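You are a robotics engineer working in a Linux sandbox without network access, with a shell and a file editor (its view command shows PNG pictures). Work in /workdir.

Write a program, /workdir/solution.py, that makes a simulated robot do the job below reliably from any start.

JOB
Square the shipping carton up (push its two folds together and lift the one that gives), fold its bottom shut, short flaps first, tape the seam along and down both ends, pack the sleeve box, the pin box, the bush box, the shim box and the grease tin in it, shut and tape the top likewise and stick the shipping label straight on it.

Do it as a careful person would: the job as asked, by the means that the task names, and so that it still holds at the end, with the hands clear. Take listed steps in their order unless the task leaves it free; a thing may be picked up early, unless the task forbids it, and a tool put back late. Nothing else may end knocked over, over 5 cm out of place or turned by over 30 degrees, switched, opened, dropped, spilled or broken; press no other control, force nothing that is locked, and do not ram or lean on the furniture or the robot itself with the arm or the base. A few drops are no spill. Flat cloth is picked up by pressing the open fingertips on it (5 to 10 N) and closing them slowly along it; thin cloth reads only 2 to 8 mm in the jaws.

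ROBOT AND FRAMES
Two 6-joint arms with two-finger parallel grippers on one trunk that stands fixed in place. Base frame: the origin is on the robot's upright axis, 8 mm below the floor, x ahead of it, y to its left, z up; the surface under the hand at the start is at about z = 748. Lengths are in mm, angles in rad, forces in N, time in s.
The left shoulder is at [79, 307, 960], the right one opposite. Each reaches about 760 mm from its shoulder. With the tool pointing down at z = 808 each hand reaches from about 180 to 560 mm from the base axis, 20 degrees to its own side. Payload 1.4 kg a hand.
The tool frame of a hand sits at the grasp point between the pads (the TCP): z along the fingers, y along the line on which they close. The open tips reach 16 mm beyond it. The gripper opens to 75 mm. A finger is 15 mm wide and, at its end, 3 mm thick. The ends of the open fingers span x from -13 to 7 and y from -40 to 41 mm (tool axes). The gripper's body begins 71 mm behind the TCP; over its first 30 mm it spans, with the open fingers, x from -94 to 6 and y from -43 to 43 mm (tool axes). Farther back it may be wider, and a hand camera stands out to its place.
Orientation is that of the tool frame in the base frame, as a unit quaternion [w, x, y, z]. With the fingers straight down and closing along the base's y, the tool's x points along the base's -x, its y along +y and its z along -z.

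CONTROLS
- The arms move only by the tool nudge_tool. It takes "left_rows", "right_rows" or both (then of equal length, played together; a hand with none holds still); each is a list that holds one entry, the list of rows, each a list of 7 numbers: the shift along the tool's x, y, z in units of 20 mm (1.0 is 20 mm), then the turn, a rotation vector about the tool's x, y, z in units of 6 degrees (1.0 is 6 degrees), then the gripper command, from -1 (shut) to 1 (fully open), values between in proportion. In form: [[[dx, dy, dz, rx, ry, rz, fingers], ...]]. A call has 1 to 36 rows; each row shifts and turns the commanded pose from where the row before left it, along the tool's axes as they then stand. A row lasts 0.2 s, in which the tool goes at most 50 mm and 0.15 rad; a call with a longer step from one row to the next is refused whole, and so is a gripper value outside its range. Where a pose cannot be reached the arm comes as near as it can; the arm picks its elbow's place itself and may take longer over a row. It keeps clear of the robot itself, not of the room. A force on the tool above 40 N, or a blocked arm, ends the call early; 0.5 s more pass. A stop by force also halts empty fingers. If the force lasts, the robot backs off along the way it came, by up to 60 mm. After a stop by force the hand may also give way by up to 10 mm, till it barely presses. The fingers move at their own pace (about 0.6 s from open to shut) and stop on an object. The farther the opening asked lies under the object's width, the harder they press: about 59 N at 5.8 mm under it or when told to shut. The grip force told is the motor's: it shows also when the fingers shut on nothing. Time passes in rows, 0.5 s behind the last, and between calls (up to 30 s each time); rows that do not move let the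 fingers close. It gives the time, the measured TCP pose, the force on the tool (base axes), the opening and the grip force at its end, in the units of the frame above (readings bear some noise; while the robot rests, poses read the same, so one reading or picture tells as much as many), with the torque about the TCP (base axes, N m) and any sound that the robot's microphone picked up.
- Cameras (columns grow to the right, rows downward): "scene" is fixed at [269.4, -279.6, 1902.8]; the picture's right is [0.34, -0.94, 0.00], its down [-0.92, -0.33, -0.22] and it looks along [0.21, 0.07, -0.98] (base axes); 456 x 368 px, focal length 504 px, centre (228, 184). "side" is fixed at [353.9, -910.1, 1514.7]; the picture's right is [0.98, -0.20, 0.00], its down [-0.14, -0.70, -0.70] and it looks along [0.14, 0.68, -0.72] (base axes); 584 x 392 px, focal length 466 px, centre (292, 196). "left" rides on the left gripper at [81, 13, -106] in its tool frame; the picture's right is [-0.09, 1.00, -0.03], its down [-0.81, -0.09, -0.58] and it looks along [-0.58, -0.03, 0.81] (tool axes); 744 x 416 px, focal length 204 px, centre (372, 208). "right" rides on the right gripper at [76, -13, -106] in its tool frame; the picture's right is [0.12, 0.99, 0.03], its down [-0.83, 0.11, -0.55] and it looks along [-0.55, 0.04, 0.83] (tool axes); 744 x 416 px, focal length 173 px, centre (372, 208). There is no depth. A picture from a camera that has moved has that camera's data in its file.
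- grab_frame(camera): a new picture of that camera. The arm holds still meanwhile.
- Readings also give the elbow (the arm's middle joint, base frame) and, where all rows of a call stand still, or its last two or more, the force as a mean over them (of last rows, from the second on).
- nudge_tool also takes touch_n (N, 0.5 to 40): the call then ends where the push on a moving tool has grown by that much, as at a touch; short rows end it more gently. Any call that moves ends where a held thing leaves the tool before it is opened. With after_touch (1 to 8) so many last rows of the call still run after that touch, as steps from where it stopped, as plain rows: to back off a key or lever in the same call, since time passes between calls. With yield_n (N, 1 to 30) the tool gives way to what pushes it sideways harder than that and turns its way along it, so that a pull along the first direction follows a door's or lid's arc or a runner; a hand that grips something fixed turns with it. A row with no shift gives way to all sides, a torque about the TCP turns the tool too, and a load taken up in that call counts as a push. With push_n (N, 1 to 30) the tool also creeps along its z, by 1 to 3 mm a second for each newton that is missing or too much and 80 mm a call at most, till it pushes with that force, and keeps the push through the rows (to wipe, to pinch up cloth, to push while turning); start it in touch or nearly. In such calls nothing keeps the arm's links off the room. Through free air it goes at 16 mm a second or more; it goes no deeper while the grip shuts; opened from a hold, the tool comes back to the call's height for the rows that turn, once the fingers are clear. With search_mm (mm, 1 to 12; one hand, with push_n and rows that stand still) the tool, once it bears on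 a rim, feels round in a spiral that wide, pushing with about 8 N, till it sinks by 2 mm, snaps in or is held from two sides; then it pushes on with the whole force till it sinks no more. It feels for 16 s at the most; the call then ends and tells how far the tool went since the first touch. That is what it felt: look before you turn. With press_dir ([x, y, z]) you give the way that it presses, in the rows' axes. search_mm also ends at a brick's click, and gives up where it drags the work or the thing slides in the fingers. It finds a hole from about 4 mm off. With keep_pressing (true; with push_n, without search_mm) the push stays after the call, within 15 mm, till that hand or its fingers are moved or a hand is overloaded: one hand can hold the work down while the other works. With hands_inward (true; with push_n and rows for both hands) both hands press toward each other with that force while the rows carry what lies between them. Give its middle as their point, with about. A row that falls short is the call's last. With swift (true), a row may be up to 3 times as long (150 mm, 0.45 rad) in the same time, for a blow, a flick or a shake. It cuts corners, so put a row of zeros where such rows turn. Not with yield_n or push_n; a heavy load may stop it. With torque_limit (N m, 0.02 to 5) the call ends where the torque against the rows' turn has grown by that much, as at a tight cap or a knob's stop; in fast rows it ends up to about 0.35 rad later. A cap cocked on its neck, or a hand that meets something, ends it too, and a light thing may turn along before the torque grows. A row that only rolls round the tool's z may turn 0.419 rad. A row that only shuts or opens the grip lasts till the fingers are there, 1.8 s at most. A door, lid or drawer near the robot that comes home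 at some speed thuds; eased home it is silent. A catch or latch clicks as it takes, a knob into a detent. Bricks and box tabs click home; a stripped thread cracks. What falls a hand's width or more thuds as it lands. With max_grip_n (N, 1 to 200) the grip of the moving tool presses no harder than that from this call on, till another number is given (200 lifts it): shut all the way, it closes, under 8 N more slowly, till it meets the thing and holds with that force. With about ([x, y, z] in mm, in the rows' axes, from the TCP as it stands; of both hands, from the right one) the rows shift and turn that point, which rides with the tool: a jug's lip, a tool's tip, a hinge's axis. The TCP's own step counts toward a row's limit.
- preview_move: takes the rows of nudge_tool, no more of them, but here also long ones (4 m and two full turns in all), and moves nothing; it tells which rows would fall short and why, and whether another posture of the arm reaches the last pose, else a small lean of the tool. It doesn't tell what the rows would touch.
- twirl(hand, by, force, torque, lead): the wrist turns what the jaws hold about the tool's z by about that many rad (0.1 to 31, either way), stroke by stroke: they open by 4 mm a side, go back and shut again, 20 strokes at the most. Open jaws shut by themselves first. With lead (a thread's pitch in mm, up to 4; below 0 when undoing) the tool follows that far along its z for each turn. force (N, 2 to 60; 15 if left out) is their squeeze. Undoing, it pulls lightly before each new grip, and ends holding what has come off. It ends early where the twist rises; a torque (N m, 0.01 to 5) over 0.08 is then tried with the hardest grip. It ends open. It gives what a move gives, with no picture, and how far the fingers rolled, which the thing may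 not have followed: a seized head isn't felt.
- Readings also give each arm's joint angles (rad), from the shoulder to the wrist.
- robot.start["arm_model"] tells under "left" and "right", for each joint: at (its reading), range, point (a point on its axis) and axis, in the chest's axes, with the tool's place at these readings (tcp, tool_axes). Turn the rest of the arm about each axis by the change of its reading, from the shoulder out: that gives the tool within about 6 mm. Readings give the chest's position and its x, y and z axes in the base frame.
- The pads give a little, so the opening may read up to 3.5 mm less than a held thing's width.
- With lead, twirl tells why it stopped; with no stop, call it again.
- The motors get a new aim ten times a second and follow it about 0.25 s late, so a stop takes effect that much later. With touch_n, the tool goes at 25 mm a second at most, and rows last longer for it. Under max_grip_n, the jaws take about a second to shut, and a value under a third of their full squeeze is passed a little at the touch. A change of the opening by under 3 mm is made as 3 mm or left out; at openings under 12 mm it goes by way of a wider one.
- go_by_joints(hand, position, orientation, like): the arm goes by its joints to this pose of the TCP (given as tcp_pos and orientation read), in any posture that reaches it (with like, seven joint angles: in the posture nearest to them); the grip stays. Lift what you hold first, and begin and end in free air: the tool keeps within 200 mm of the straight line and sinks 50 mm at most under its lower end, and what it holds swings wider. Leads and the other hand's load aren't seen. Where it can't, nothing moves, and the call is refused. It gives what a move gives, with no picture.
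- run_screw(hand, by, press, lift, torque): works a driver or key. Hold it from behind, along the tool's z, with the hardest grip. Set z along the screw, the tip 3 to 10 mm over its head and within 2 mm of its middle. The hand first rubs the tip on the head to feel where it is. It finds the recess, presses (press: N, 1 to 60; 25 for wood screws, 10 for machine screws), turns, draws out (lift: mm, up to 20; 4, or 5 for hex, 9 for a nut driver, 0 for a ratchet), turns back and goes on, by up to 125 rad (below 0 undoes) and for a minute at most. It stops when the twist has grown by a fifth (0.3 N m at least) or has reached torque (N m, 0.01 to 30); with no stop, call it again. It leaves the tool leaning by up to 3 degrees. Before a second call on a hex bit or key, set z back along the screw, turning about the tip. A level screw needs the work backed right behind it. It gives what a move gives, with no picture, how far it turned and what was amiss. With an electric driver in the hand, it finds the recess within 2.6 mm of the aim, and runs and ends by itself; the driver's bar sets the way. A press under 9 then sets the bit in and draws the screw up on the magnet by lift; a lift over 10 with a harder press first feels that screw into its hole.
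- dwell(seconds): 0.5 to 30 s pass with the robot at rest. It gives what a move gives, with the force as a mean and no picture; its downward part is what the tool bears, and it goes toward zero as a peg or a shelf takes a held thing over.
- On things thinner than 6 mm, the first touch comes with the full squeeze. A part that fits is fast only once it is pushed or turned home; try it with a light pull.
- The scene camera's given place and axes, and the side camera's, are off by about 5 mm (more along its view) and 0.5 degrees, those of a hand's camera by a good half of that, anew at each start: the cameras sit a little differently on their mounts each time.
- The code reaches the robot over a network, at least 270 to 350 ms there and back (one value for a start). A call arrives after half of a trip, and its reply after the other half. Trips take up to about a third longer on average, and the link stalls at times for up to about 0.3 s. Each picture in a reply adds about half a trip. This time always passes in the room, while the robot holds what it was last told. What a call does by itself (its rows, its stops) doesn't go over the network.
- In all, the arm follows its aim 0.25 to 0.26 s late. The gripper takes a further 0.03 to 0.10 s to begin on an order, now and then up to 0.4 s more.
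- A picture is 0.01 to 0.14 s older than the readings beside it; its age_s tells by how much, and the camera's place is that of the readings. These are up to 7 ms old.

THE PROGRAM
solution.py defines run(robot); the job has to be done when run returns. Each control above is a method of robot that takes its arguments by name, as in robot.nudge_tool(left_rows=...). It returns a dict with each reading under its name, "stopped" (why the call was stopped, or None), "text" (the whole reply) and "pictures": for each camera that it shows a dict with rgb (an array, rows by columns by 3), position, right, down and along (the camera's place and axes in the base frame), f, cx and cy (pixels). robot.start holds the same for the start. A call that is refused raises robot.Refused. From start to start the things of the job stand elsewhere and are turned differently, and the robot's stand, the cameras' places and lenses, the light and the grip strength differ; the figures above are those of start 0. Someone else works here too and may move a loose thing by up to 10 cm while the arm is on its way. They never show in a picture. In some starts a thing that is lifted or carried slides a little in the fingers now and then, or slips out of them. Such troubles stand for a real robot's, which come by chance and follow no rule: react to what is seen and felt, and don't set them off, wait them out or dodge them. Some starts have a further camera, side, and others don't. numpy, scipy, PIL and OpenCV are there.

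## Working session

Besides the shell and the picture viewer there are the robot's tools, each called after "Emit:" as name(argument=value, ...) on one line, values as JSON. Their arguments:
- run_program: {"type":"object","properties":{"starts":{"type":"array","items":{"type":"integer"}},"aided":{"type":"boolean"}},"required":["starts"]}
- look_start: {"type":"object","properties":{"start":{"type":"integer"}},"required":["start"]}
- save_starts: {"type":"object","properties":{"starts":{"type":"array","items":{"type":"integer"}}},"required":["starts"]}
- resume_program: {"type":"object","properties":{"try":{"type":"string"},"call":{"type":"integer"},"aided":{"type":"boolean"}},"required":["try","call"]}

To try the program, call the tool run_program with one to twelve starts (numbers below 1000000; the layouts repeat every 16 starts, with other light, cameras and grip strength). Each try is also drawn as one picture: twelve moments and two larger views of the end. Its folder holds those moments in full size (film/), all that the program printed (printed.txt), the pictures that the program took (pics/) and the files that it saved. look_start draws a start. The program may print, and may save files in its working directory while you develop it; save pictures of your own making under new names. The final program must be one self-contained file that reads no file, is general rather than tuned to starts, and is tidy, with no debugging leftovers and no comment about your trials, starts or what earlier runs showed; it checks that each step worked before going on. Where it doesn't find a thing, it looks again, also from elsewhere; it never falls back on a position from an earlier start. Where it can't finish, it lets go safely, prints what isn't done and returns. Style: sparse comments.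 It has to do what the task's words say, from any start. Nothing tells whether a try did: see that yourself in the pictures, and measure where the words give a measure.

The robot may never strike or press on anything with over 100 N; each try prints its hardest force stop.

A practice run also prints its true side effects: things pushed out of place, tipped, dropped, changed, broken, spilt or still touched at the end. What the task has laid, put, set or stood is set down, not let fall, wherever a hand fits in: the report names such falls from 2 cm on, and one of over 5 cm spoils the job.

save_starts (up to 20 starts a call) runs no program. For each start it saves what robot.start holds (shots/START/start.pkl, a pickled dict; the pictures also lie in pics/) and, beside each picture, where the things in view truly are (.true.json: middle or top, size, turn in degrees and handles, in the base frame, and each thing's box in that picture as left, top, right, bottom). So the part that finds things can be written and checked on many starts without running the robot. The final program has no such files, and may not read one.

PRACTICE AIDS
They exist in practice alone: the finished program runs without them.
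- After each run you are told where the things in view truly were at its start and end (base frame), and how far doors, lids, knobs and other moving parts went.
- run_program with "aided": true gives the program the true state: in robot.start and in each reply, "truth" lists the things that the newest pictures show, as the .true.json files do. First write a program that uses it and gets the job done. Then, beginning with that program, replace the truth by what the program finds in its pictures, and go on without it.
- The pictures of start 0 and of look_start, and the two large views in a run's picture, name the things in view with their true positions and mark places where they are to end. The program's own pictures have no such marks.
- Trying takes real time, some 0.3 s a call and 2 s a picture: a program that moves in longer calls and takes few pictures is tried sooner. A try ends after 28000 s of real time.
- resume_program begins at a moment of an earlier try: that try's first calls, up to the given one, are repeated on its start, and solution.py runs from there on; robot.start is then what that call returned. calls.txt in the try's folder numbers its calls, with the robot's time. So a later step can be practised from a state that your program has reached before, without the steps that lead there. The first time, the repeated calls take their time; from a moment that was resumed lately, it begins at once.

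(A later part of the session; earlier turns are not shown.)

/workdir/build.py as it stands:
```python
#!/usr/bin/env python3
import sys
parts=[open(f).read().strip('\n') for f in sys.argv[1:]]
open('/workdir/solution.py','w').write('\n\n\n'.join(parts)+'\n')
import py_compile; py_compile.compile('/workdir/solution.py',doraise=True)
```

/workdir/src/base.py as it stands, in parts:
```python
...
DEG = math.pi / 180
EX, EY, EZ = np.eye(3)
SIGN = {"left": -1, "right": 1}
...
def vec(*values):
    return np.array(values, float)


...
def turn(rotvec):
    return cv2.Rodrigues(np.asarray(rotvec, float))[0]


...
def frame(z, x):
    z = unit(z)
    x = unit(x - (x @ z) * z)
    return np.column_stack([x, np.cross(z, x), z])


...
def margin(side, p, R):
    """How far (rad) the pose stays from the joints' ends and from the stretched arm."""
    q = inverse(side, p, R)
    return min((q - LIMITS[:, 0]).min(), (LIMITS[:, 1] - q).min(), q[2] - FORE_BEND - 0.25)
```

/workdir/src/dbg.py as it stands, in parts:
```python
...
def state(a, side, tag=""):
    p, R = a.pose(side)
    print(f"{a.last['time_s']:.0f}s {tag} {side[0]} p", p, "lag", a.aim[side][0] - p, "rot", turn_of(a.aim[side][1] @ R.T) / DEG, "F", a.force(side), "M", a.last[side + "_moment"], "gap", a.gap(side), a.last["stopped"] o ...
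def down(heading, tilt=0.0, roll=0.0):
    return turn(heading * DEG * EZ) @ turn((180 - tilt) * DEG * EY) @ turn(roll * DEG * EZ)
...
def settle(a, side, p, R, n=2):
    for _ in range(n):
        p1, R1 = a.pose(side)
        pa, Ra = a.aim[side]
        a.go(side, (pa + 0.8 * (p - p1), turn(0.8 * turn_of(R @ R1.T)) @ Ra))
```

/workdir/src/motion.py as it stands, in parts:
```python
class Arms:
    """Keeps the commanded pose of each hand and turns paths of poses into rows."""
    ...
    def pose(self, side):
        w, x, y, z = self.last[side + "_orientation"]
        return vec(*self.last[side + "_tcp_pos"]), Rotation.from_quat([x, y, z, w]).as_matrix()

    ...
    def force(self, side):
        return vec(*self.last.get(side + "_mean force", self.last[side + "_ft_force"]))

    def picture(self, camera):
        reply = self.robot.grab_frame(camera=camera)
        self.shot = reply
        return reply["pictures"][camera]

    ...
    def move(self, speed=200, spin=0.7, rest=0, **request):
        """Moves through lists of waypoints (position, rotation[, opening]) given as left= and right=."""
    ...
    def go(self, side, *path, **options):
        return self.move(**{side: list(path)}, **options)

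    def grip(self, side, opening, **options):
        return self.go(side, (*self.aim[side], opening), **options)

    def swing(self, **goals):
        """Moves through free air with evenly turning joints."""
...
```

Emit:
run_program(starts=[1], aided=true)

```text
start 1: the program ran to its end; ended at 49 s after 40 calls; force stops 0; side effects: order gun is still touched; picture: runs/005_start1/film.png
truly, at the start (base frame, mm): shipping carton middle [389.0, -196.0, 737.0], turned -102.0 degrees; sleeve box middle [451.0, 171.0, 749.0], turned -138.0 degrees; shipping carton inside top [347.0, -187.0, 814.0], turned -102.0 degrees; pin box middle [298.0, 66.0, 749.0], turned 98.0 degrees; bush box middle [386.0, -1.0, 751.0], turned -170.0 degrees; shim box middle [313.0, 209.0, 748.0], turned -15.0 degrees; grease tin middle [382.0, 96.0, 751.0], turned -1.0 degrees; shipping label middle [517.0, 45.0, 810.0], turned -87.0 degrees; shipping carton back wall middle [358.0, -342.0, 746.0], turned to 178.0 degrees (shut 90.0, open 0.0); shipping carton left wall middle [396.0, -161.0, 744.0], turned to 2.0 degrees (shut 90.0, open 0.0); shipping carton back top flap middle [443.0, -360.0, 746.0], turned to 0.0 degrees (shut 90.0, open 0.0); shipping carton back bottom flap middle [274.0, -325.0, 746.0], turned to 0.0 degrees (shut 90.0, open 0.0); shipping carton front top flap middle [473.0, -213.0, 737.0], turned to 0.0 degrees (shut 90.0, open 0.0); shipping carton right wall middle [351.0, -377.0, 740.0], turned to 2.0 degrees (shut 90.0, open 0.0); shipping carton front bottom flap middle [304.0, -178.0, 737.0], turned to 0.0 degrees (shut 90.0, open 0.0); shipping carton left top flap middle [477.0, -178.0, 744.0], turned to 0.0 degrees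 (shut 90.0, open 0.0)
truly, at the end (base frame, mm): sleeve box middle [451.0, 171.0, 749.0], turned -138.0 degrees; pin box middle [298.0, 66.0, 749.0], turned 98.0 degrees; bush box middle [386.0, -1.0, 751.0], turned -170.0 degrees; shim box middle [313.0, 209.0, 748.0], turned -15.0 degrees; grease tin middle [382.0, 96.0, 751.0], turned -1.0 degrees; shipping label middle [517.0, 45.0, 810.0], turned -87.0 degrees; red tape gun middle [329.0, -236.0, 895.0], turned 77.0 degrees; shipping carton back wall middle [358.0, -342.0, 746.0], turned to 178.0 degrees (shut 90.0, open 0.0); shipping carton back bottom flap middle [274.0, -325.0, 746.0], turned to 0.0 degrees (shut 90.0, open 0.0); shipping carton right wall middle [351.0, -377.0, 740.0], turned to 2.0 degrees (shut 90.0, open 0.0); shipping carton right bottom flap middle [271.0, -360.0, 740.0], turned to -0.0 degrees (shut 90.0, open 0.0); shipping carton back top flap middle [443.0, -359.0, 746.0], turned to 0.0 degrees (shut 90.0, open 0.0); shipping carton front bottom flap middle [304.0, -178.0, 737.0], turned to 0.0 degrees (shut 90.0, open 0.0); shipping carton right top flap middle [432.0, -393.0, 740.0], turned to -0.0 degrees (shut 90.0, open 0.0); shipping carton left wall middle [396.0, -161.0, 744.0], turned to 2.0 degrees (shut 90.0, open 0.0); shipping carton left bottom flap middle [315.0, -144.0, 744.0], turned to 0.0 degrees (shut 90.0, open 0.0)
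truly, parts that move: shipping carton back wall turns from 90 (shut) to 0 (open) degrees: 178 at the start, 178 to 178 on the way, 178 at the end; shipping carton left wall turns from 90 (shut) to 0 (open) degrees: 2 at the start, 2 to 2 on the way, 2 at the end; shipping carton back top flap turns from 90 (shut) to 0 (open) degrees: 0 at the start, 0 to 0 on the way, 0 at the end; shipping carton back bottom flap turns from 90 (shut) to 0 (open) degrees: 0 at the start, 0 to 0 on the way, 0 at the end; shipping carton front top flap turns from 90 (shut) to 0 (open) degrees: 0 at the start, 0 to 0 on the way, 0 at the end; shipping carton right wall turns from 90 (shut) to 0 (open) degrees: 2 at the start, 2 to 2 on the way, 2 at the end; shipping carton front bottom flap turns from 90 (shut) to 0 (open) degrees: 0 at the start, 0 to 0 on the way, 0 at the end; shipping carton left top flap turns from 90 (shut) to 0 (open) degrees: 0 at the start, 0 to 0 on the way, 0 at the end
name': 'red tape gun', 'centre': [398.0, -555.0, 764.0], 'size': [307.0, 125.0, 58.0], 'yaw': 18.0, 'tilt': 0, 'foot_top_z': [735.0, 793.0], 'handles': [[314.0, -600.0, 764.0]]}
0.1911249068177978
-0.5323079789505831
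-0.50547065737766
17s  r p [ 335.6 -596.5  803.7] lag [-4.2  2.8 -7.7] rot [0.6 1.7 0.6] F [-1.   1.   2.2] M [0.05, -0.03, 0.0] gap 75.0 
21s  r p [ 332.7 -594.3  764.3] lag [ -2.8   4.4 -10.5] rot [1.1 0.8 0.1] F [-0.2 -0.7  1.3] M [0.0, 0.06, -0.01] gap 75.0 
23s  r p [ 334.5 -596.7  763.1] lag [-4.6  6.8 -9.3] rot [1.6 1.3 0.3] F [-0.8  0.4  2.9] M [-0.09, -0.24, 0.07] gap 21.8 
{'name': 'red tape gun', 'centre': [394.0, -546.0, 765.0], 'size': [307.0, 125.0, 58.0], 'yaw': 21.0, 'tilt': 1, 'foot_top_z': [734.0, 796.0], 'handles': [[312.0, -596.0, 764.0]]}
27s  r p [ 325.8 -589.2  861. ] lag [ 7.2 -4.6 23. ] rot [-1.4 -2.7  0.3] F [ 0.3 -0.4 -6.8] M [-0.26, 0.26, 0.02] gap 21.8 
{'name': 'red tape gun', 'centre': [385.0, -541.0, 860.0], 'size': [307.0, 125.0, 58.0], 'yaw': 21.0, 'tilt': 5, 'foot_top_z': [820.0, 899.0], 'handles': [[304.0, -590.0, 862.0]]}
31s  r p [ 328.  -301.4  893. ] lag [2.  1.4 7. ] rot [ 0.8 -1.7  0.7] F [ 5.2  0.8 -4. ] M [-0.38, 0.04, -0.02] gap 21.8 
{'name': 'red tape gun', 'centre': [329.0, -236.0, 895.0], 'size': [307.0, 125.0, 58.0], 'yaw': 77.0, 'tilt': 4, 'foot_top_z': [859.0, 932.0], 'handles': [[326.0, -331.0, 897.0]]}
[ 409.4 -119.4  981.6] -1.1115759804159493
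[400.2 -97.6 965.5] 1.0689897494837914
36s  l p [395.  -91.4 962.4] lag [ 5.2 -6.2  3.1] rot [-0.8 -0.8  0.6] F [-3.3  4.  -0.4] M [0.03, 0.07, -0.09] gap 75.0 
{'name': 'red tape gun', 'centre': [329.0, -236.0, 895.0], 'size': [307.0, 125.0, 58.0], 'yaw': 77.0, 'tilt': 4, 'foot_top_z': [858.0, 932.0], 'handles': [[326.0, -331.0, 897.0]]}
[397.  -62.8 944.1] 0.5768655418226676
41s  l p [391.7 -61.9 946.4] lag [ 5.3 -0.9 -2.3] rot [-0.4  0.4  0.8] F [-3.6  3.1  2.6] M [0.03, -0.01, -0.04] gap 75.0 
{'name': 'red tape gun', 'centre': [329.0, -236.0, 895.0], 'size': [307.0, 125.0, 58.0], 'yaw': 77.0, 'tilt': 4, 'foot_top_z': [858.0, 932.0], 'handles': [[326.0, -331.0, 897.0]]}
[365.  -89.7 948.4] 0.728837393386617
47s  l p [363.  -85.7 951.3] lag [ 2.  -4.  -2.9] rot [ 0.6  0.  -0.5] F [-2.   3.8  1.2] M [-0.06, -0.01, 0.04] gap 75.0 
{'name': 'red tape gun', 'centre': [329.0, -236.0, 895.0], 'size': [307.0, 125.0, 58.0], 'yaw': 77.0, 'tilt': 4, 'foot_top_z': [858.0, 932.0], 'handles': [[326.0, -331.0, 897.0]]}
[425.  -80.3 955.9] -0.003585130742375958
```

```bash
cd /workdir; GAMMA=0.7 ./mont.py last 'top|head|008|side' 3 1.2 130 0 620 330
```

```text
/workdir/runs/005_start1 8
```

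View /workdir/v/m.png

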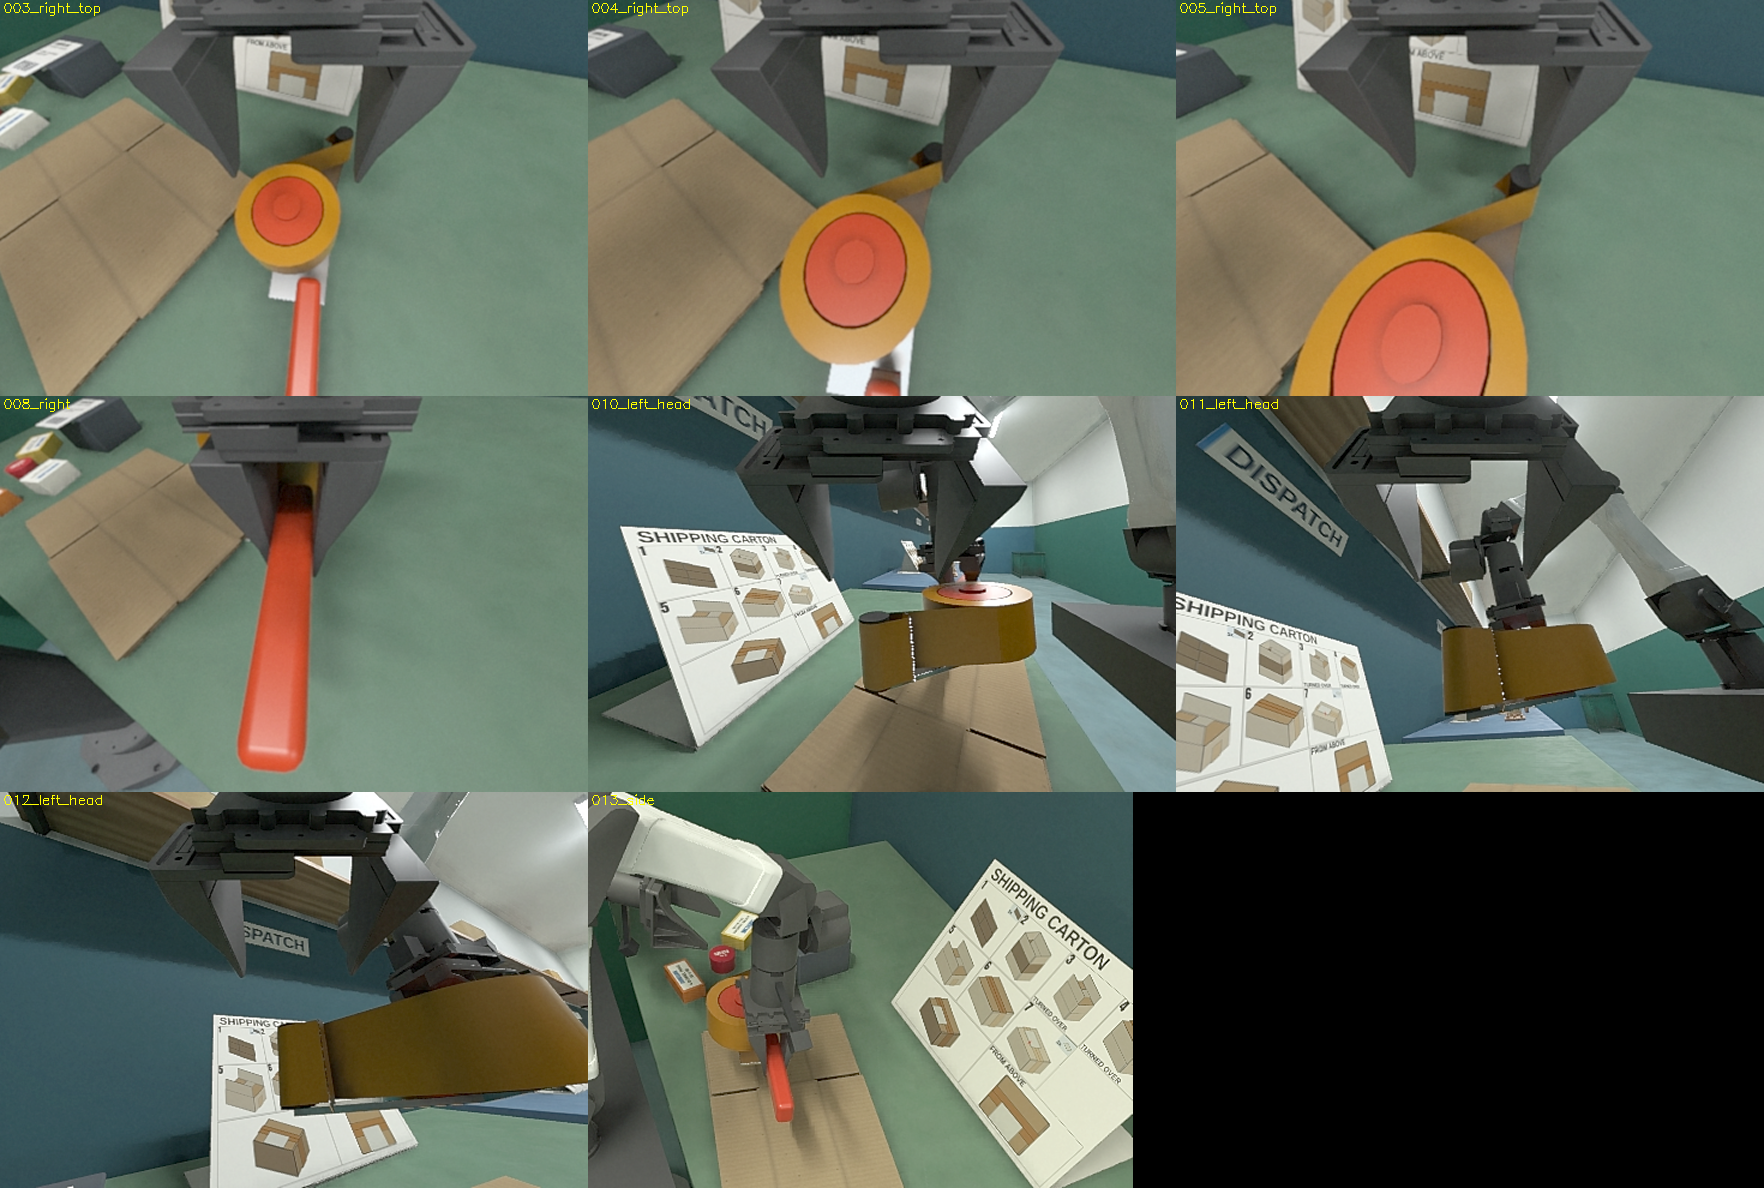

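```bash
cd /workdir; cat >> src/dbg.py <<'EOF'
def carton(a, tag="", reply=None):
    th = {t["name"].replace("shipping carton", "").strip(): t for t in (reply or a.last).get("truth", []) if "shipping carton" in t["name"]}
    s = " ".join("".join(w[0] if w != "back" else "k" for w in n.split()) + f"={t['now']:.0f}" for n, t in sorted(th.items(), key=lambda kv: kv[0].split()[::-1]) if "now" in t)
    b = th.get("")
    print("   ", tag, s, b and (b["centre"], b["yaw"], b["tilt"]), "in", th.get("inside", {}).get("top"))
_print = print
_log = open("log.txt", "w")
def print(*args, **kw):
    _print(*args, **kw, file=_log, flush=True)
EOF
cat > exp/sq1.py <<'EOF'
def run(robot):
    a = Arms(robot)
    T = 730.0
    L = vec(419, -61, T); hinge = vec(421, -281, T + 2)
    Rl = turn(-52 * DEG * EX) @ down(0, 10)
    Rr = down(-90, 0)
    tip = vec(0, 0, 16)
    pl = L + vec(0, 6, 1) - Rl @ tip
    pr = hinge + vec(0, -150 - 22, 2) - Rr @ tip
    a.swing(left=(pl + 100 * EZ, Rl, 0), right=(pr + 100 * EZ, Rr, 0))
    a.move(left=(pl + 25 * EZ, Rl), right=(pr + 25 * EZ, Rr))
    settle(a, "left", pl + 25 * EZ, Rl); settle(a, "right", pr + 25 * EZ, Rr)
    a.picture("left"); a.picture("right"); a.picture("side"); a.picture("scene")
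    for side in SIGN:
        for k in range(9):
            p, R = a.aim[side]
            a.go(side, (p - 5 * EZ, R), rest=2); state(a, side, "down")
            if a.force(side)[2] > 6.5: break
    p, R = a.aim["right"]; a.go("right", (p + 8 * EZ, R), rest=2); state(a, "right")
    a.picture("left"); a.picture("right")
    off = a.aim["right"][0] - a.pose("right")[0]
    for k in range(6):
        p, R = a.aim["right"]
        a.go("right", (p + 6 * EY, R), rest=2); state(a, "right", "push"); state(a, "left"); carton(a)
    a.picture("left"); a.picture("right")
    p0, R = a.aim["right"]
    for th in [4, 8, 12, 20, 30, 40, 50, 60, 70, 80, 90, 80, 70, 60, 50, 70, 90, 100, 110, 100, 90, 80, 70, 60]:
        p = p0 + 150 * vec(0, 1 - math.cos(th * DEG), math.sin(th * DEG)) - 6 * EY * min(1, th / 30)
        a.go("right", (p, R), speed=60, rest=2); state(a, "right", th); carton(a, a.force("left"))
        if th in (30, 60, 90, 110): a.picture("side", str(th))
    a.picture("left"); a.picture("right")
EOF
./build.py src/base.py src/motion.py src/dbg.py exp/sq1.py
cat > lg <<'EOF'
#!/bin/bash
d=$(ls -d /workdir/runs/* | sort -t/ -k4 -n | tail -1); [ -n "$1" ] && d=$(ls -d /workdir/runs/$(printf %03d $1)_*); cat $d/log.txt
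EOF
chmod +x lg
```

```text
(no output)
```

Emit:
run_program(starts=[7], aided=true)

```text
start 7: the program ran to its end; ended at 91 s after 69 calls; force stops 0; side effects: order sleeves is still touched; picture: runs/006_start7/film.png
truly, at the start (base frame, mm): shipping carton middle [420.0, -171.0, 732.0], turned -89.0 degrees; sleeve box middle [406.0, 61.0, 744.0], turned -161.0 degrees; shipping carton inside top [378.0, -172.0, 809.0], turned -89.0 degrees; pin box middle [397.0, 159.0, 744.0], turned -80.0 degrees; bush box middle [484.0, 234.0, 746.0], turned 162.0 degrees; shim box middle [304.0, 177.0, 743.0], turned -47.0 degrees; grease tin middle [305.0, 94.0, 746.0], turned 114.0 degrees; shipping label middle [575.0, 121.0, 806.0], turned -85.0 degrees; shipping carton left bottom flap middle [337.0, -137.0, 739.0], turned to 0.0 degrees (shut 90.0, open 0.0); shipping carton left wall middle [419.0, -136.0, 739.0], turned to 2.0 degrees (shut 90.0, open 0.0); shipping carton front bottom flap middle [333.0, -173.0, 732.0], turned to 0.0 degrees (shut 90.0, open 0.0); shipping carton left top flap middle [502.0, -135.0, 739.0], turned to 0.0 degrees (shut 90.0, open 0.0); shipping carton front top flap middle [506.0, -170.0, 732.0], turned to 0.0 degrees (shut 90.0, open 0.0); shipping carton back bottom flap middle [335.0, -322.0, 741.0], turned to 0.0 degrees (shut 90.0, open 0.0); shipping carton back wall middle [422.0, -321.0, 741.0], turned to 178.0 degrees (shut 90.0, open 0.0); label feeder middle [601.0, 123.0, 768.0], turned -85.0 degrees
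truly, at the end (base frame, mm): shipping carton middle [421.0, -155.0, 732.0], turned -90.0 degrees; sleeve box middle [409.0, 54.0, 744.0], turned -161.0 degrees; shipping carton inside top [378.0, -155.0, 809.0], turned -90.0 degrees; pin box middle [397.0, 159.0, 744.0], turned -80.0 degrees; bush box middle [484.0, 234.0, 746.0], turned 162.0 degrees; shim box middle [304.0, 177.0, 743.0], turned -47.0 degrees; grease tin middle [305.0, 94.0, 746.0], turned 114.0 degrees; shipping label middle [575.0, 121.0, 806.0], turned -85.0 degrees; shipping carton left wall middle [421.0, -120.0, 739.0], turned to 2.0 degrees (shut 90.0, open 0.0); shipping carton left top flap middle [503.0, -120.0, 739.0], turned to 0.0 degrees (shut 90.0, open 0.0); shipping carton left bottom flap middle [338.0, -120.0, 739.0], turned to 0.0 degrees (shut 90.0, open 0.0); shipping carton back wall middle [420.0, -305.0, 741.0], turned to 178.0 degrees (shut 90.0, open 0.0); shipping carton front top flap middle [507.0, -156.0, 732.0], turned to 0.0 degrees (shut 90.0, open 0.0); shipping carton front bottom flap middle [334.0, -155.0, 732.0], turned to 0.0 degrees (shut 90.0, open 0.0); shipping carton back bottom flap middle [334.0, -305.0, 741.0], turned to 0.0 degrees (shut 90.0, open 0.0); shipping carton back top flap middle [507.0, -305.0, 741.0], turned to 0.0 degrees (shut 90.0, open 0.0)
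truly, parts that move: shipping carton left bottom flap turns from 90 (shut) to 0 (open) degrees: 0 at the start, 0 to 0 on the way, 0 at the end; shipping carton left wall turns from 90 (shut) to 0 (open) degrees: 2 at the start, 2 to 2 on the way, 2 at the end; shipping carton front bottom flap turns from 90 (shut) to 0 (open) degrees: 0 at the start, 0 to 0 on the way, 0 at the end; shipping carton left top flap turns from 90 (shut) to 0 (open) degrees: 0 at the start, 0 to 0 on the way, 0 at the end; shipping carton front top flap turns from 90 (shut) to 0 (open) degrees: 0 at the start, 0 to 0 on the way, 0 at the end; shipping carton back bottom flap turns from 90 (shut) to 0 (open) degrees: 0 at the start, 0 to 0 on the way, 0 at the end; shipping carton back wall turns from 90 (shut) to 0 (open) degrees: 178 at the start, 178 to 178 on the way, 178 at the end; shipping carton back top flap turns from 90 (shut) to 0 (open) degrees: 0 at the start, 0 to 0 on the way, 0 at the end
```

```bash
cd /workdir; ./lg | sed 's/rot \[[^]]*\]//; s/M \[[^]]*\]//; s/gap.*//' | tr -s ' '; GAMMA=0.7 ./mont.py last 'side' 4 1.7 170 100 430 330
```

```text
12s down l p [418.2 -43. 762.4] lag [-3.4 -2. -6.9] F [-1.3 1.1 3. ] 
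13s down l p [416.9 -42.9 756. ] lag [-2.1 -2.1 -5.5] F [-2. 1.4 3.1] 
15s down l p [415.6 -42.5 750. ] lag [-0.8 -2.5 -4.5] F [-2.3 2.1 2.9] 
16s down l p [414. -41.6 743.8] lag [ 0.8 -3.4 -3.3] F [-3.3 2.2 3.5] 
17s down l p [417.4 -44.1 744.3] lag [-2.6 -0.9 -8.8] F [-3.7 2.6 4.6] 
19s down l p [420.8 -46.4 745.6] lag [ -6. 1.4 -15.1] F [-3.5 2.9 5.9] 
20s down l p [421.3 -46.9 746.1] lag [ -6.5 1.9 -20.6] F [-4.2 4.2 8.4] 
22s down r p [ 417.2 -451.8 767.5] lag [ 3.3 1. -6.2] F [-3.9 1.6 1.6] 
23s down r p [ 418.4 -452.7 762.8] lag [ 2.1 1.9 -6.5] F [-3.3 1.3 1.6] 
25s down r p [ 419.2 -452.8 757.5] lag [ 1.3 2. -6.2] F [-3.3 1.1 1.6] 
26s down r p [ 419.7 -453.3 753.2] lag [ 0.8 2.5 -6.9] F [-2.4 1. 2. ] 
28s down r p [ 419.6 -453.4 750.4] lag [ 0.9 2.6 -9.1] F [-3.6 1.3 3.2] 
29s down r p [ 419.7 -453.5 750.2] lag [ 0.8 2.7 -13.9] F [-4.5 1.6 5.9] 
30s down r p [ 419.7 -453.5 750. ] lag [ 0.8 2.7 -18.7] F [-5.7 2.2 8.4] 
32s r p [ 419.7 -453.5 750.2] lag [ 0.8 2.7 -10.9] F [-5.4 1.9 6.4] 
34s push r p [ 422.5 -450.4 749.7] lag [ -2. 5.6 -10.4] F [-0.8 -0.7 3.9] 
34s l p [422.9 -47.4 746.8] lag [ -8.1 2.4 -21.3] F [-3.5 3.9 8.3] 
 kbf=0 fbf=0 lbf=0 ftf=0 ltf=0 kw=178 lw=2 ([420.0, -171.0, 732.0], -89.0, 0) in [378.0, -172.0, 809.0]
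36s push r p [ 422. -442.3 746. ] lag [-1.5 3.5 -6.7] F [ 0.4 -1.1 2.2] 
36s l p [423. -47.4 746.9] lag [ -8.2 2.4 -21.4] F [-3.8 3.2 8.2] 
 kbf=0 fbf=0 lbf=0 ktf=0 ltf=0 kw=178 lw=2 ([420.0, -171.0, 732.0], -89.0, 0) in [378.0, -172.0, 809.0]
37s push r p [ 422.1 -441.9 745.9] lag [-1.6 9.1 -6.6] F [ 2.3 -4.7 4.5] 
37s l p [423. -47.4 746.9] lag [ -8.2 2.4 -21.4] F [-3.2 3.3 6.9] 
 kbf=0 fbf=0 lbf=0 ktf=0 ltf=0 kw=178 lw=2 ([420.0, -171.0, 732.0], -89.0, 0) in [378.0, -172.0, 809.0]
38s push r p [ 422. -441.5 745.7] lag [-1.5 14.7 -6.4] F [ 2.3 -6. 4.3] 
38s l p [423.3 -47.4 746.9] lag [ -8.5 2.4 -21.4] F [-3.3 3.1 8. ] 
 kbf=0 fbf=0 lbf=0 ktf=0 ltf=0 kw=178 lw=2 ([420.0, -171.0, 732.0], -89.0, 0) in [378.0, -172.0, 809.0]
40s push r p [ 422.2 -440.6 745.8] lag [-1.7 19.8 -6.5] F [ 1.7 -6.5 5. ] 
40s l p [423.3 -47.5 746.9] lag [ -8.5 2.5 -21.4] F [-3.6 2.9 7.8] 
 kbf=0 fbf=0 lbf=0 ktf=0 ltf=0 kw=178 lw=2 ([420.0, -171.0, 732.0], -89.0, 0) in [378.0, -172.0, 809.0]
41s push r p [ 421.9 -440.1 745.9] lag [-1.4 25.3 -6.6] F [ 1.9 -7.2 4.6] 
41s l p [423.8 -47.5 747.1] lag [ -9. 2.5 -21.6] F [-3. 3.1 8.3] 
 kbf=0 fbf=0 lbf=0 ktf=0 ltf=0 kw=178 lw=2 ([420.0, -171.0, 732.0], -89.0, 0) in [378.0, -172.0, 809.0]
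44s 4 r p [ 422.1 -420.7 746.1] lag [-1.6 5.5 3.6] F [ 3.2 -3. -0.7] 
 [-3.2 3.4 8.9] kbf=0 fbf=0 lbf=0 ftf=0 ltf=0 kw=178 lw=2 ([420.0, -158.0, 732.0], -90.0, 0) in [378.0, -158.0, 809.0]
45s 8 r p [ 419.4 -418.6 751.4] lag [1.1 3.7 8.8] F [ 3.9 -2.3 -2.9] 
 [-2.6 3.5 7.8] kbf=0 fbf=0 lbf=0 ftf=0 ltf=0 kw=178 lw=2 ([421.0, -156.0, 732.0], -90.0, 0) in [378.0, -156.0, 809.0]
47s 12 r p [ 417.7 -417.3 762.1] lag [2.8 3.4 8.4] F [ 3.5 -2.1 -2.5] 
 [-2.1 3.5 8.2] kbf=0 fbf=0 lbf=0 ftf=0 ltf=0 kw=178 lw=2 ([421.0, -155.0, 732.0], -90.0, 0) in [378.0, -155.0, 809.0]
48s 20 r p [ 414.5 -411.5 780.1] lag [ 6. 1.8 10.5] F [ 0.9 -1.1 -2.8] 
 [-2.2 3.5 7.3] kbf=0 fbf=0 lbf=0 ftf=0 ltf=0 kw=178 lw=2 ([421.0, -155.0, 732.0], -90.0, 0) in [378.0, -155.0, 809.0]
50s 30 r p [ 413.5 -401.3 801.5] lag [ 7. 0.6 12.8] F [-0.4 -0.5 -2.8] 
 [-1.9 3.6 7.7] kbf=0 fbf=0 lbf=0 ktf=0 ftf=0 ltf=0 kw=178 lw=2 ([421.0, -155.0, 732.0], -90.0, 0) in [378.0, -155.0, 809.0]
52s 40 r p [ 414.7 -386.1 823. ] lag [ 5.8 0.4 12.7] F [-0.1 -0.7 -2.5] 
 [-1.8 3.2 6.8] kbf=0 fbf=0 lbf=0 ktf=0 ftf=0 ltf=0 kw=178 lw=2 ([421.0, -155.0, 732.0], -90.0, 0) in [378.0, -155.0, 809.0]
54s 50 r p [ 414.5 -368.9 842.6] lag [ 6. 1.7 11.6] F [-0.5 -0.1 -3. ] 
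 [-1.6 3.4 7.8] kbf=0 fbf=0 lbf=0 ktf=0 ftf=0 ltf=0 kw=178 lw=2 ([421.0, -155.0, 732.0], -90.0, 0) in [378.0, -155.0, 809.0]
56s 60 r p [ 415. -347.6 857.6] lag [ 5.5 1.8 11.6] F [ 0.2 -0.6 -2.7] 
 [-1.2 2.8 7.2] kbf=0 fbf=0 lbf=0 ktf=0 ftf=0 ltf=0 kw=178 lw=2 ([421.0, -155.0, 732.0], -90.0, 0) in [378.0, -155.0, 809.0]
58s 70 r p [ 415.9 -324.3 868.7] lag [ 4.6 2.2 11.5] F [-0.2 -0.5 -2.8] 
 [-1.6 3. 7.1] kbf=0 fbf=0 lbf=0 ktf=0 ftf=0 ltf=0 kw=178 lw=2 ([421.0, -155.0, 732.0], -90.0, 0) in [378.0, -155.0, 809.0]
60s 80 r p [ 417.7 -300.2 876.5] lag [ 2.8 3.4 10.5] F [ 1.2 -0.7 -2.3] 
 [-1.6 3.4 7. ] kbf=0 fbf=0 lbf=0 ktf=0 ftf=0 ltf=0 kw=178 lw=2 ([421.0, -155.0, 732.0], -90.0, 0) in [378.0, -155.0, 809.0]
62s 90 r p [ 419.6 -274.2 880.7] lag [0.9 3.4 8.6] F [ 2.4 -0.8 -1.9] 
 [-0.9 2.9 7. ] kbf=0 fbf=0 lbf=0 ktf=0 ftf=0 ltf=0 kw=178 lw=2 ([421.0, -155.0, 732.0], -90.0, 0) in [378.0, -155.0, 809.0]
64s 80 r p [ 418.3 -297.3 880.5] lag [2.2 0.5 6.5] F [ 1.1 0.3 -1.5] 
 [-1.5 3.3 6.6] kbf=0 fbf=0 lbf=0 ktf=0 ftf=0 ltf=0 kw=178 lw=2 ([421.0, -155.0, 732.0], -90.0, 0) in [378.0, -155.0, 809.0]
66s 70 r p [ 415.7 -320.6 880.8] lag [ 4.8 -1.5 -0.6] F [-2.8 0.8 -0.8] 
 [-1.5 3.3 6.9] kbf=0 fbf=0 lbf=0 ktf=0 ftf=0 ltf=0 kw=178 lw=2 ([421.0, -155.0, 732.0], -90.0, 0) in [378.0, -155.0, 809.0]
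68s 60 r p [ 416.7 -344.8 873.1] lag [ 3.8 -1. -3.9] F [-4. 1.3 -0.3] 
 [-1.1 2.7 7. ] kbf=0 fbf=0 lbf=0 ktf=0 ftf=0 ltf=0 kw=178 lw=2 ([421.0, -155.0, 732.0], -90.0, 0) in [378.0, -155.0, 809.0]
70s 50 r p [ 417.9 -365.4 857.5] lag [ 2.6 -1.8 -3.3] F [-3.4 1.6 0.7] 
 [-1.3 3. 7. ] kbf=0 fbf=0 lbf=0 ktf=0 ftf=0 ltf=0 kw=178 lw=2 ([421.0, -155.0, 732.0], -90.0, 0) in [378.0, -155.0, 809.0]
73s 70 r p [ 417.5 -324.3 870.5] lag [3. 2.2 9.7] F [ 1. -0.7 -2.1] 
 [-1. 2.8 6.8] kbf=0 fbf=0 lbf=0 ktf=0 ftf=0 ltf=0 kw=178 lw=2 ([421.0, -155.0, 732.0], -90.0, 0) in [378.0, -155.0, 809.0]
75s 90 r p [ 420.5 -272.3 881.1] lag [0. 1.5 8.2] F [ 3. -0.4 -1.4] 
 [-1.1 2.9 7. ] kbf=0 fbf=0 lbf=0 ktf=0 ftf=0 ltf=0 kw=178 lw=2 ([421.0, -155.0, 732.0], -90.0, 0) in [378.0, -155.0, 809.0]
77s 100 r p [ 420.4 -246.8 880.8] lag [0.1 2.1 6.2] F [ 5.2 -0.4 -0.1] 
 [-1.2 2.6 7. ] kbf=0 fbf=0 lbf=0 ktf=0 ftf=0 ltf=0 kw=178 lw=2 ([421.0, -155.0, 732.0], -90.0, 0) in [378.0, -155.0, 809.0]
79s 110 r p [ 422. -222.1 880.2] lag [-1.5 2.6 0. ] F [ 3.3 -0.2 0.8] 
 [-1.9 3. 6.4] kbf=0 fbf=0 lbf=0 ktf=0 ftf=0 ltf=0 kw=178 lw=2 ([421.0, -155.0, 732.0], -90.0, 0) in [378.0, -155.0, 809.0]
81s 100 r p [ 423.5 -244.2 880.4] lag [-3. -0.5 6.6] F [ 3.6 0.4 -0.7] 
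 [-1.3 3.3 6.9] kbf=0 fbf=0 lbf=0 ktf=0 ftf=0 ltf=0 kw=178 lw=2 ([421.0, -155.0, 732.0], -90.0, 0) in [378.0, -155.0, 809.0]
83s 90 r p [ 420.6 -270.7 880.7] lag [-0.1 -0.1 8.6] F [ 2.6 0.4 -1.2] 
 [-1. 2.9 6.9] kbf=0 fbf=0 lbf=0 ktf=0 ftf=0 ltf=0 kw=178 lw=2 ([421.0, -155.0, 732.0], -90.0, 0) in [378.0, -155.0, 809.0]
86s 80 r p [ 418.7 -296.7 880.5] lag [ 1.8 -0.1 6.5] F [-0.6 0. -1.4] 
 [-1.2 3.1 6.8] kbf=0 fbf=0 lbf=0 ktf=0 ftf=0 ltf=0 kw=178 lw=2 ([421.0, -155.0, 732.0], -90.0, 0) in [378.0, -155.0, 809.0]
87s 70 r p [ 416.3 -321.3 880.5] lag [ 4.2 -0.8 -0.3] F [-3.4 1.1 -0.2] 
 [-1.1 3.1 7. ] kbf=0 fbf=0 lbf=0 ktf=0 ftf=0 ltf=0 kw=178 lw=2 ([421.0, -155.0, 732.0], -90.0, 0) in [378.0, -155.0, 809.0]
89s 60 r p [ 416.8 -344. 873. ] lag [ 3.7 -1.8 -3.8] F [-3.5 1.3 0.4] 
 [-1.4 3. 7.1] kbf=0 fbf=0 lbf=0 ktf=0 ftf=0 ltf=0 kw=178 lw=2 ([421.0, -155.0, 732.0], -90.0, 0) in [378.0, -155.0, 809.0]
/workdir/runs/006_start7 9
```

View /workdir/v/m.png

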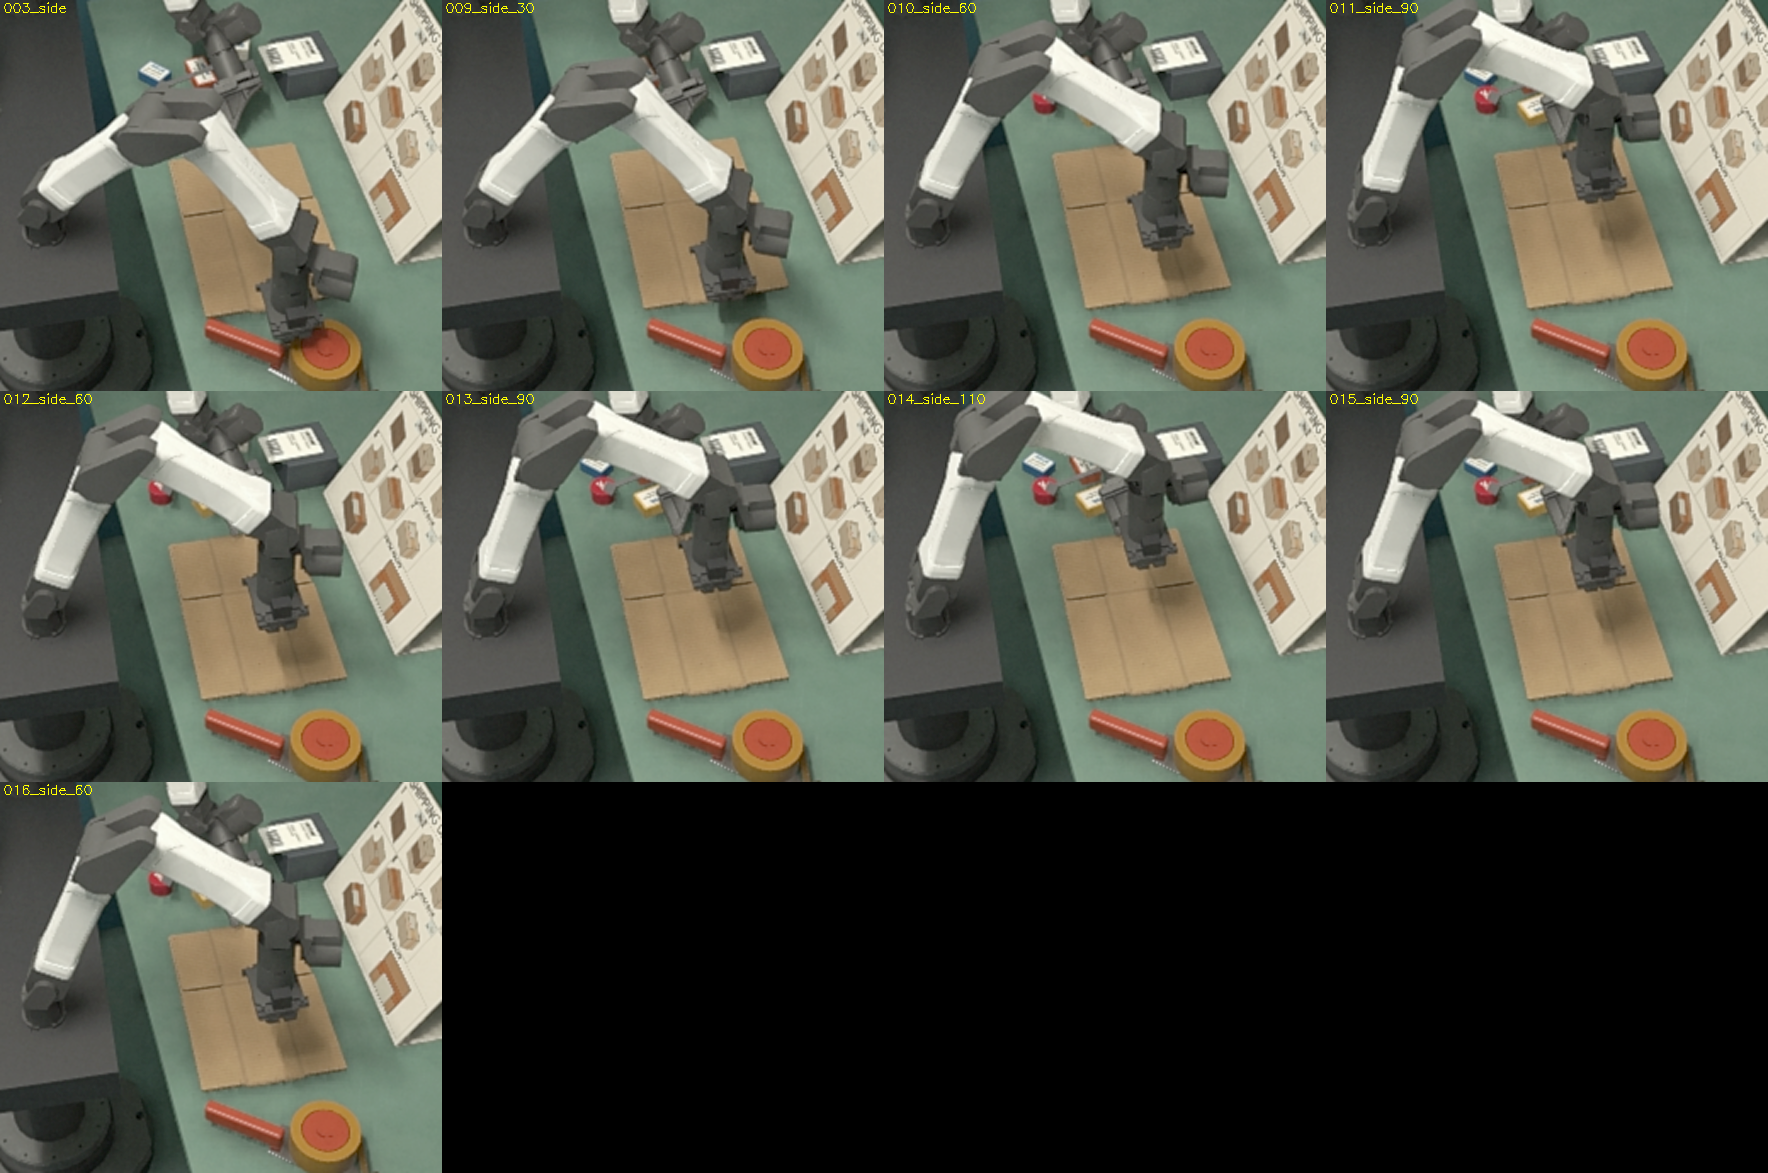

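```bash
cd /workdir; cat > exp/hand.py <<'EOF'
def run(robot):
    a = Arms(robot)
    cam = robot.start["pictures"]["side"]
    a.swing(left=(vec(250, 450, 1000), down(20, 10)))
    for axis, sgn in ((1, 1), (0, 1), (0, -1)):
        best = None
        for dist in (480, 520, 560, 600):
            c = cam["position"] + dist * cam["along"]
            for ang in range(0, 360, 5):
                u = sgn * cam["along"]; z = turn(ang * DEG * u) @ cam["right"]
                R = frame(z, u) if axis == 0 else frame(z, np.cross(u, z))
                p = c - R @ vec(-20, 0, -70)
                m = margin("right", p, R)
                if p[2] > 880 and p[0] > 250 and z[2] < 0.1 and (best is None or m > best[0]): best = (m, p, R)
        print(best)
        if best[0] < 0.02: continue
        a.swing(right=(best[1], best[2], 0)); a.grip("right", 0); a.picture("side", f"{axis}")
        a.grip("right", 75); a.picture("side", f"{axis}")
EOF
./build.py src/base.py src/motion.py src/dbg.py exp/hand.py
```

```text
(no output)
```

Emit:
run_program(starts=[5])

```text
start 5: the program ran to its end; ended at 24 s after 16 calls; force stops 0; side effects: none; picture: runs/007_start5/film.png
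truly, at the start (base frame, mm): shipping carton middle [347.0, -76.0, 751.0], turned -85.0 degrees; sleeve box middle [289.0, 115.0, 764.0], turned -4.0 degrees; shipping carton inside top [305.0, -80.0, 828.0], turned -85.0 degrees; pin box middle [309.0, 198.0, 764.0], turned 24.0 degrees; bush box middle [371.0, 390.0, 766.0], turned 45.0 degrees; shim box middle [406.0, 299.0, 762.0], turned -170.0 degrees; grease tin middle [262.0, 263.0, 764.0], turned -141.0 degrees; shipping label middle [432.0, 133.0, 824.0], turned -79.0 degrees; shipping carton left wall middle [344.0, -41.0, 757.0], turned to 2.0 degrees (shut 90.0, open 0.0); shipping carton left bottom flap middle [262.0, -48.0, 757.0], turned to 0.0 degrees (shut 90.0, open 0.0); shipping carton front bottom flap middle [261.0, -84.0, 751.0], turned to 0.0 degrees (shut 90.0, open 0.0); label feeder middle [457.0, 138.0, 787.0], turned -79.0 degrees; shipping carton left top flap middle [426.0, -35.0, 757.0], turned to 0.0 degrees (shut 90.0, open 0.0); shipping carton front top flap middle [433.0, -69.0, 751.0], turned to 0.0 degrees (shut 90.0, open 0.0); shipping carton back wall middle [360.0, -226.0, 760.0], turned to 178.0 degrees (shut 90.0, open 0.0); shipping carton back bottom flap middle [274.0, -233.0, 760.0], turned to 0.0 degrees (shut 90.0, open 0.0)
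truly, at the end (base frame, mm): shipping carton middle [347.0, -76.0, 751.0], turned -85.0 degrees; sleeve box middle [289.0, 115.0, 764.0], turned -4.0 degrees; shipping carton inside top [305.0, -80.0, 828.0], turned -85.0 degrees; pin box middle [309.0, 198.0, 764.0], turned 24.0 degrees; bush box middle [371.0, 390.0, 766.0], turned 45.0 degrees; shim box middle [406.0, 299.0, 762.0], turned -170.0 degrees; grease tin middle [262.0, 263.0, 764.0], turned -141.0 degrees; shipping label middle [432.0, 133.0, 824.0], turned -79.0 degrees; shipping carton right bottom flap middle [280.0, -268.0, 753.0], turned to -0.0 degrees (shut 90.0, open 0.0); shipping carton right wall middle [363.0, -261.0, 753.0], turned to 2.0 degrees (shut 90.0, open 0.0); shipping carton back bottom flap middle [274.0, -233.0, 760.0], turned to 0.0 degrees (shut 90.0, open 0.0); shipping carton back wall middle [360.0, -226.0, 760.0], turned to 178.0 degrees (shut 90.0, open 0.0); shipping carton right top flap middle [445.0, -254.0, 753.0], turned to -0.0 degrees (shut 90.0, open 0.0); shipping carton back top flap middle [446.0, -219.0, 760.0], turned to 0.0 degrees (shut 90.0, open 0.0); red tape gun middle [533.0, -467.0, 778.0], turned -30.0 degrees; shipping carton front bottom flap middle [261.0, -84.0, 751.0], turned to 0.0 degrees (shut 90.0, open 0.0)
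truly, parts that move: shipping carton left wall turns from 90 (shut) to 0 (open) degrees: 2 at the start, 2 to 2 on the way, 2 at the end; shipping carton left bottom flap turns from 90 (shut) to 0 (open) degrees: 0 at the start, 0 to 0 on the way, 0 at the end; shipping carton front bottom flap turns from 90 (shut) to 0 (open) degrees: 0 at the start, 0 to 0 on the way, 0 at the end; shipping carton left top flap turns from 90 (shut) to 0 (open) degrees: 0 at the start, 0 to 0 on the way, 0 at the end; shipping carton front top flap turns from 90 (shut) to 0 (open) degrees: 0 at the start, 0 to 0 on the way, 0 at the end; shipping carton back wall turns from 90 (shut) to 0 (open) degrees: 178 at the start, 178 to 178 on the way, 178 at the end; shipping carton back bottom flap turns from 90 (shut) to 0 (open) degrees: 0 at the start, 0 to 0 on the way, 0 at the end; shipping carton back top flap turns from 90 (shut) to 0 (open) degrees: 0 at the start, 0 to 0 on the way, 0 at the end
```

```bash
cd /workdir; python3 - <<'EOF'
import pickle,glob
exec(open('src/base.py').read())
ims=[]
for k,f in enumerate(sorted(glob.glob('runs/007_start5/d/*.pkl'))):
    if k==1: continue
    r=pickle.load(open(f,'rb'));c=r['pictures']['side'];w,x,y,z=r['right_orientation'];R=Rotation.from_quat([x,y,z,w]).as_matrix();p=vec(*r['right_tcp_pos'])
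    ax=int(f[-5]);Z,U=np.meshgrid(np.arange(-280,40,.5),np.arange(-140,140,.5),indexing='ij')
    L=np.stack([U,0*U,Z],-1) if ax==1 else np.stack([0*U-20,U,Z],-1)
    P=L@R.T+p-c['position'];d=P@c['along']
    im=cv2.remap(c['rgb'],(c['cx']-.5+c['f']*(P@c['right'])/d).astype('f'),(c['cy']-.5+c['f']*(P@c['down'])/d).astype('f'),cv2.INTER_CUBIC)
    im=(255*(im/255)**.5).astype(np.uint8)
    for u in range(-140,141,20):
        for z in range(-280,41,20): cv2.circle(im,(2*(u+140),2*(z+280)),2 if u%100==0 or z%100==0 else 1,(255,0,0) if u==0 or z==0 else (255,255,0),-1)
    ims.append(im)
cv2.imwrite('v/m.png',np.hstack(ims[:3])[:,:,::-1]);print(len(ims))
EOF
```

```text
Traceback (most recent call last):
  File "<stdin>", line 6, in <module>
KeyError: 'right_orientation'
```

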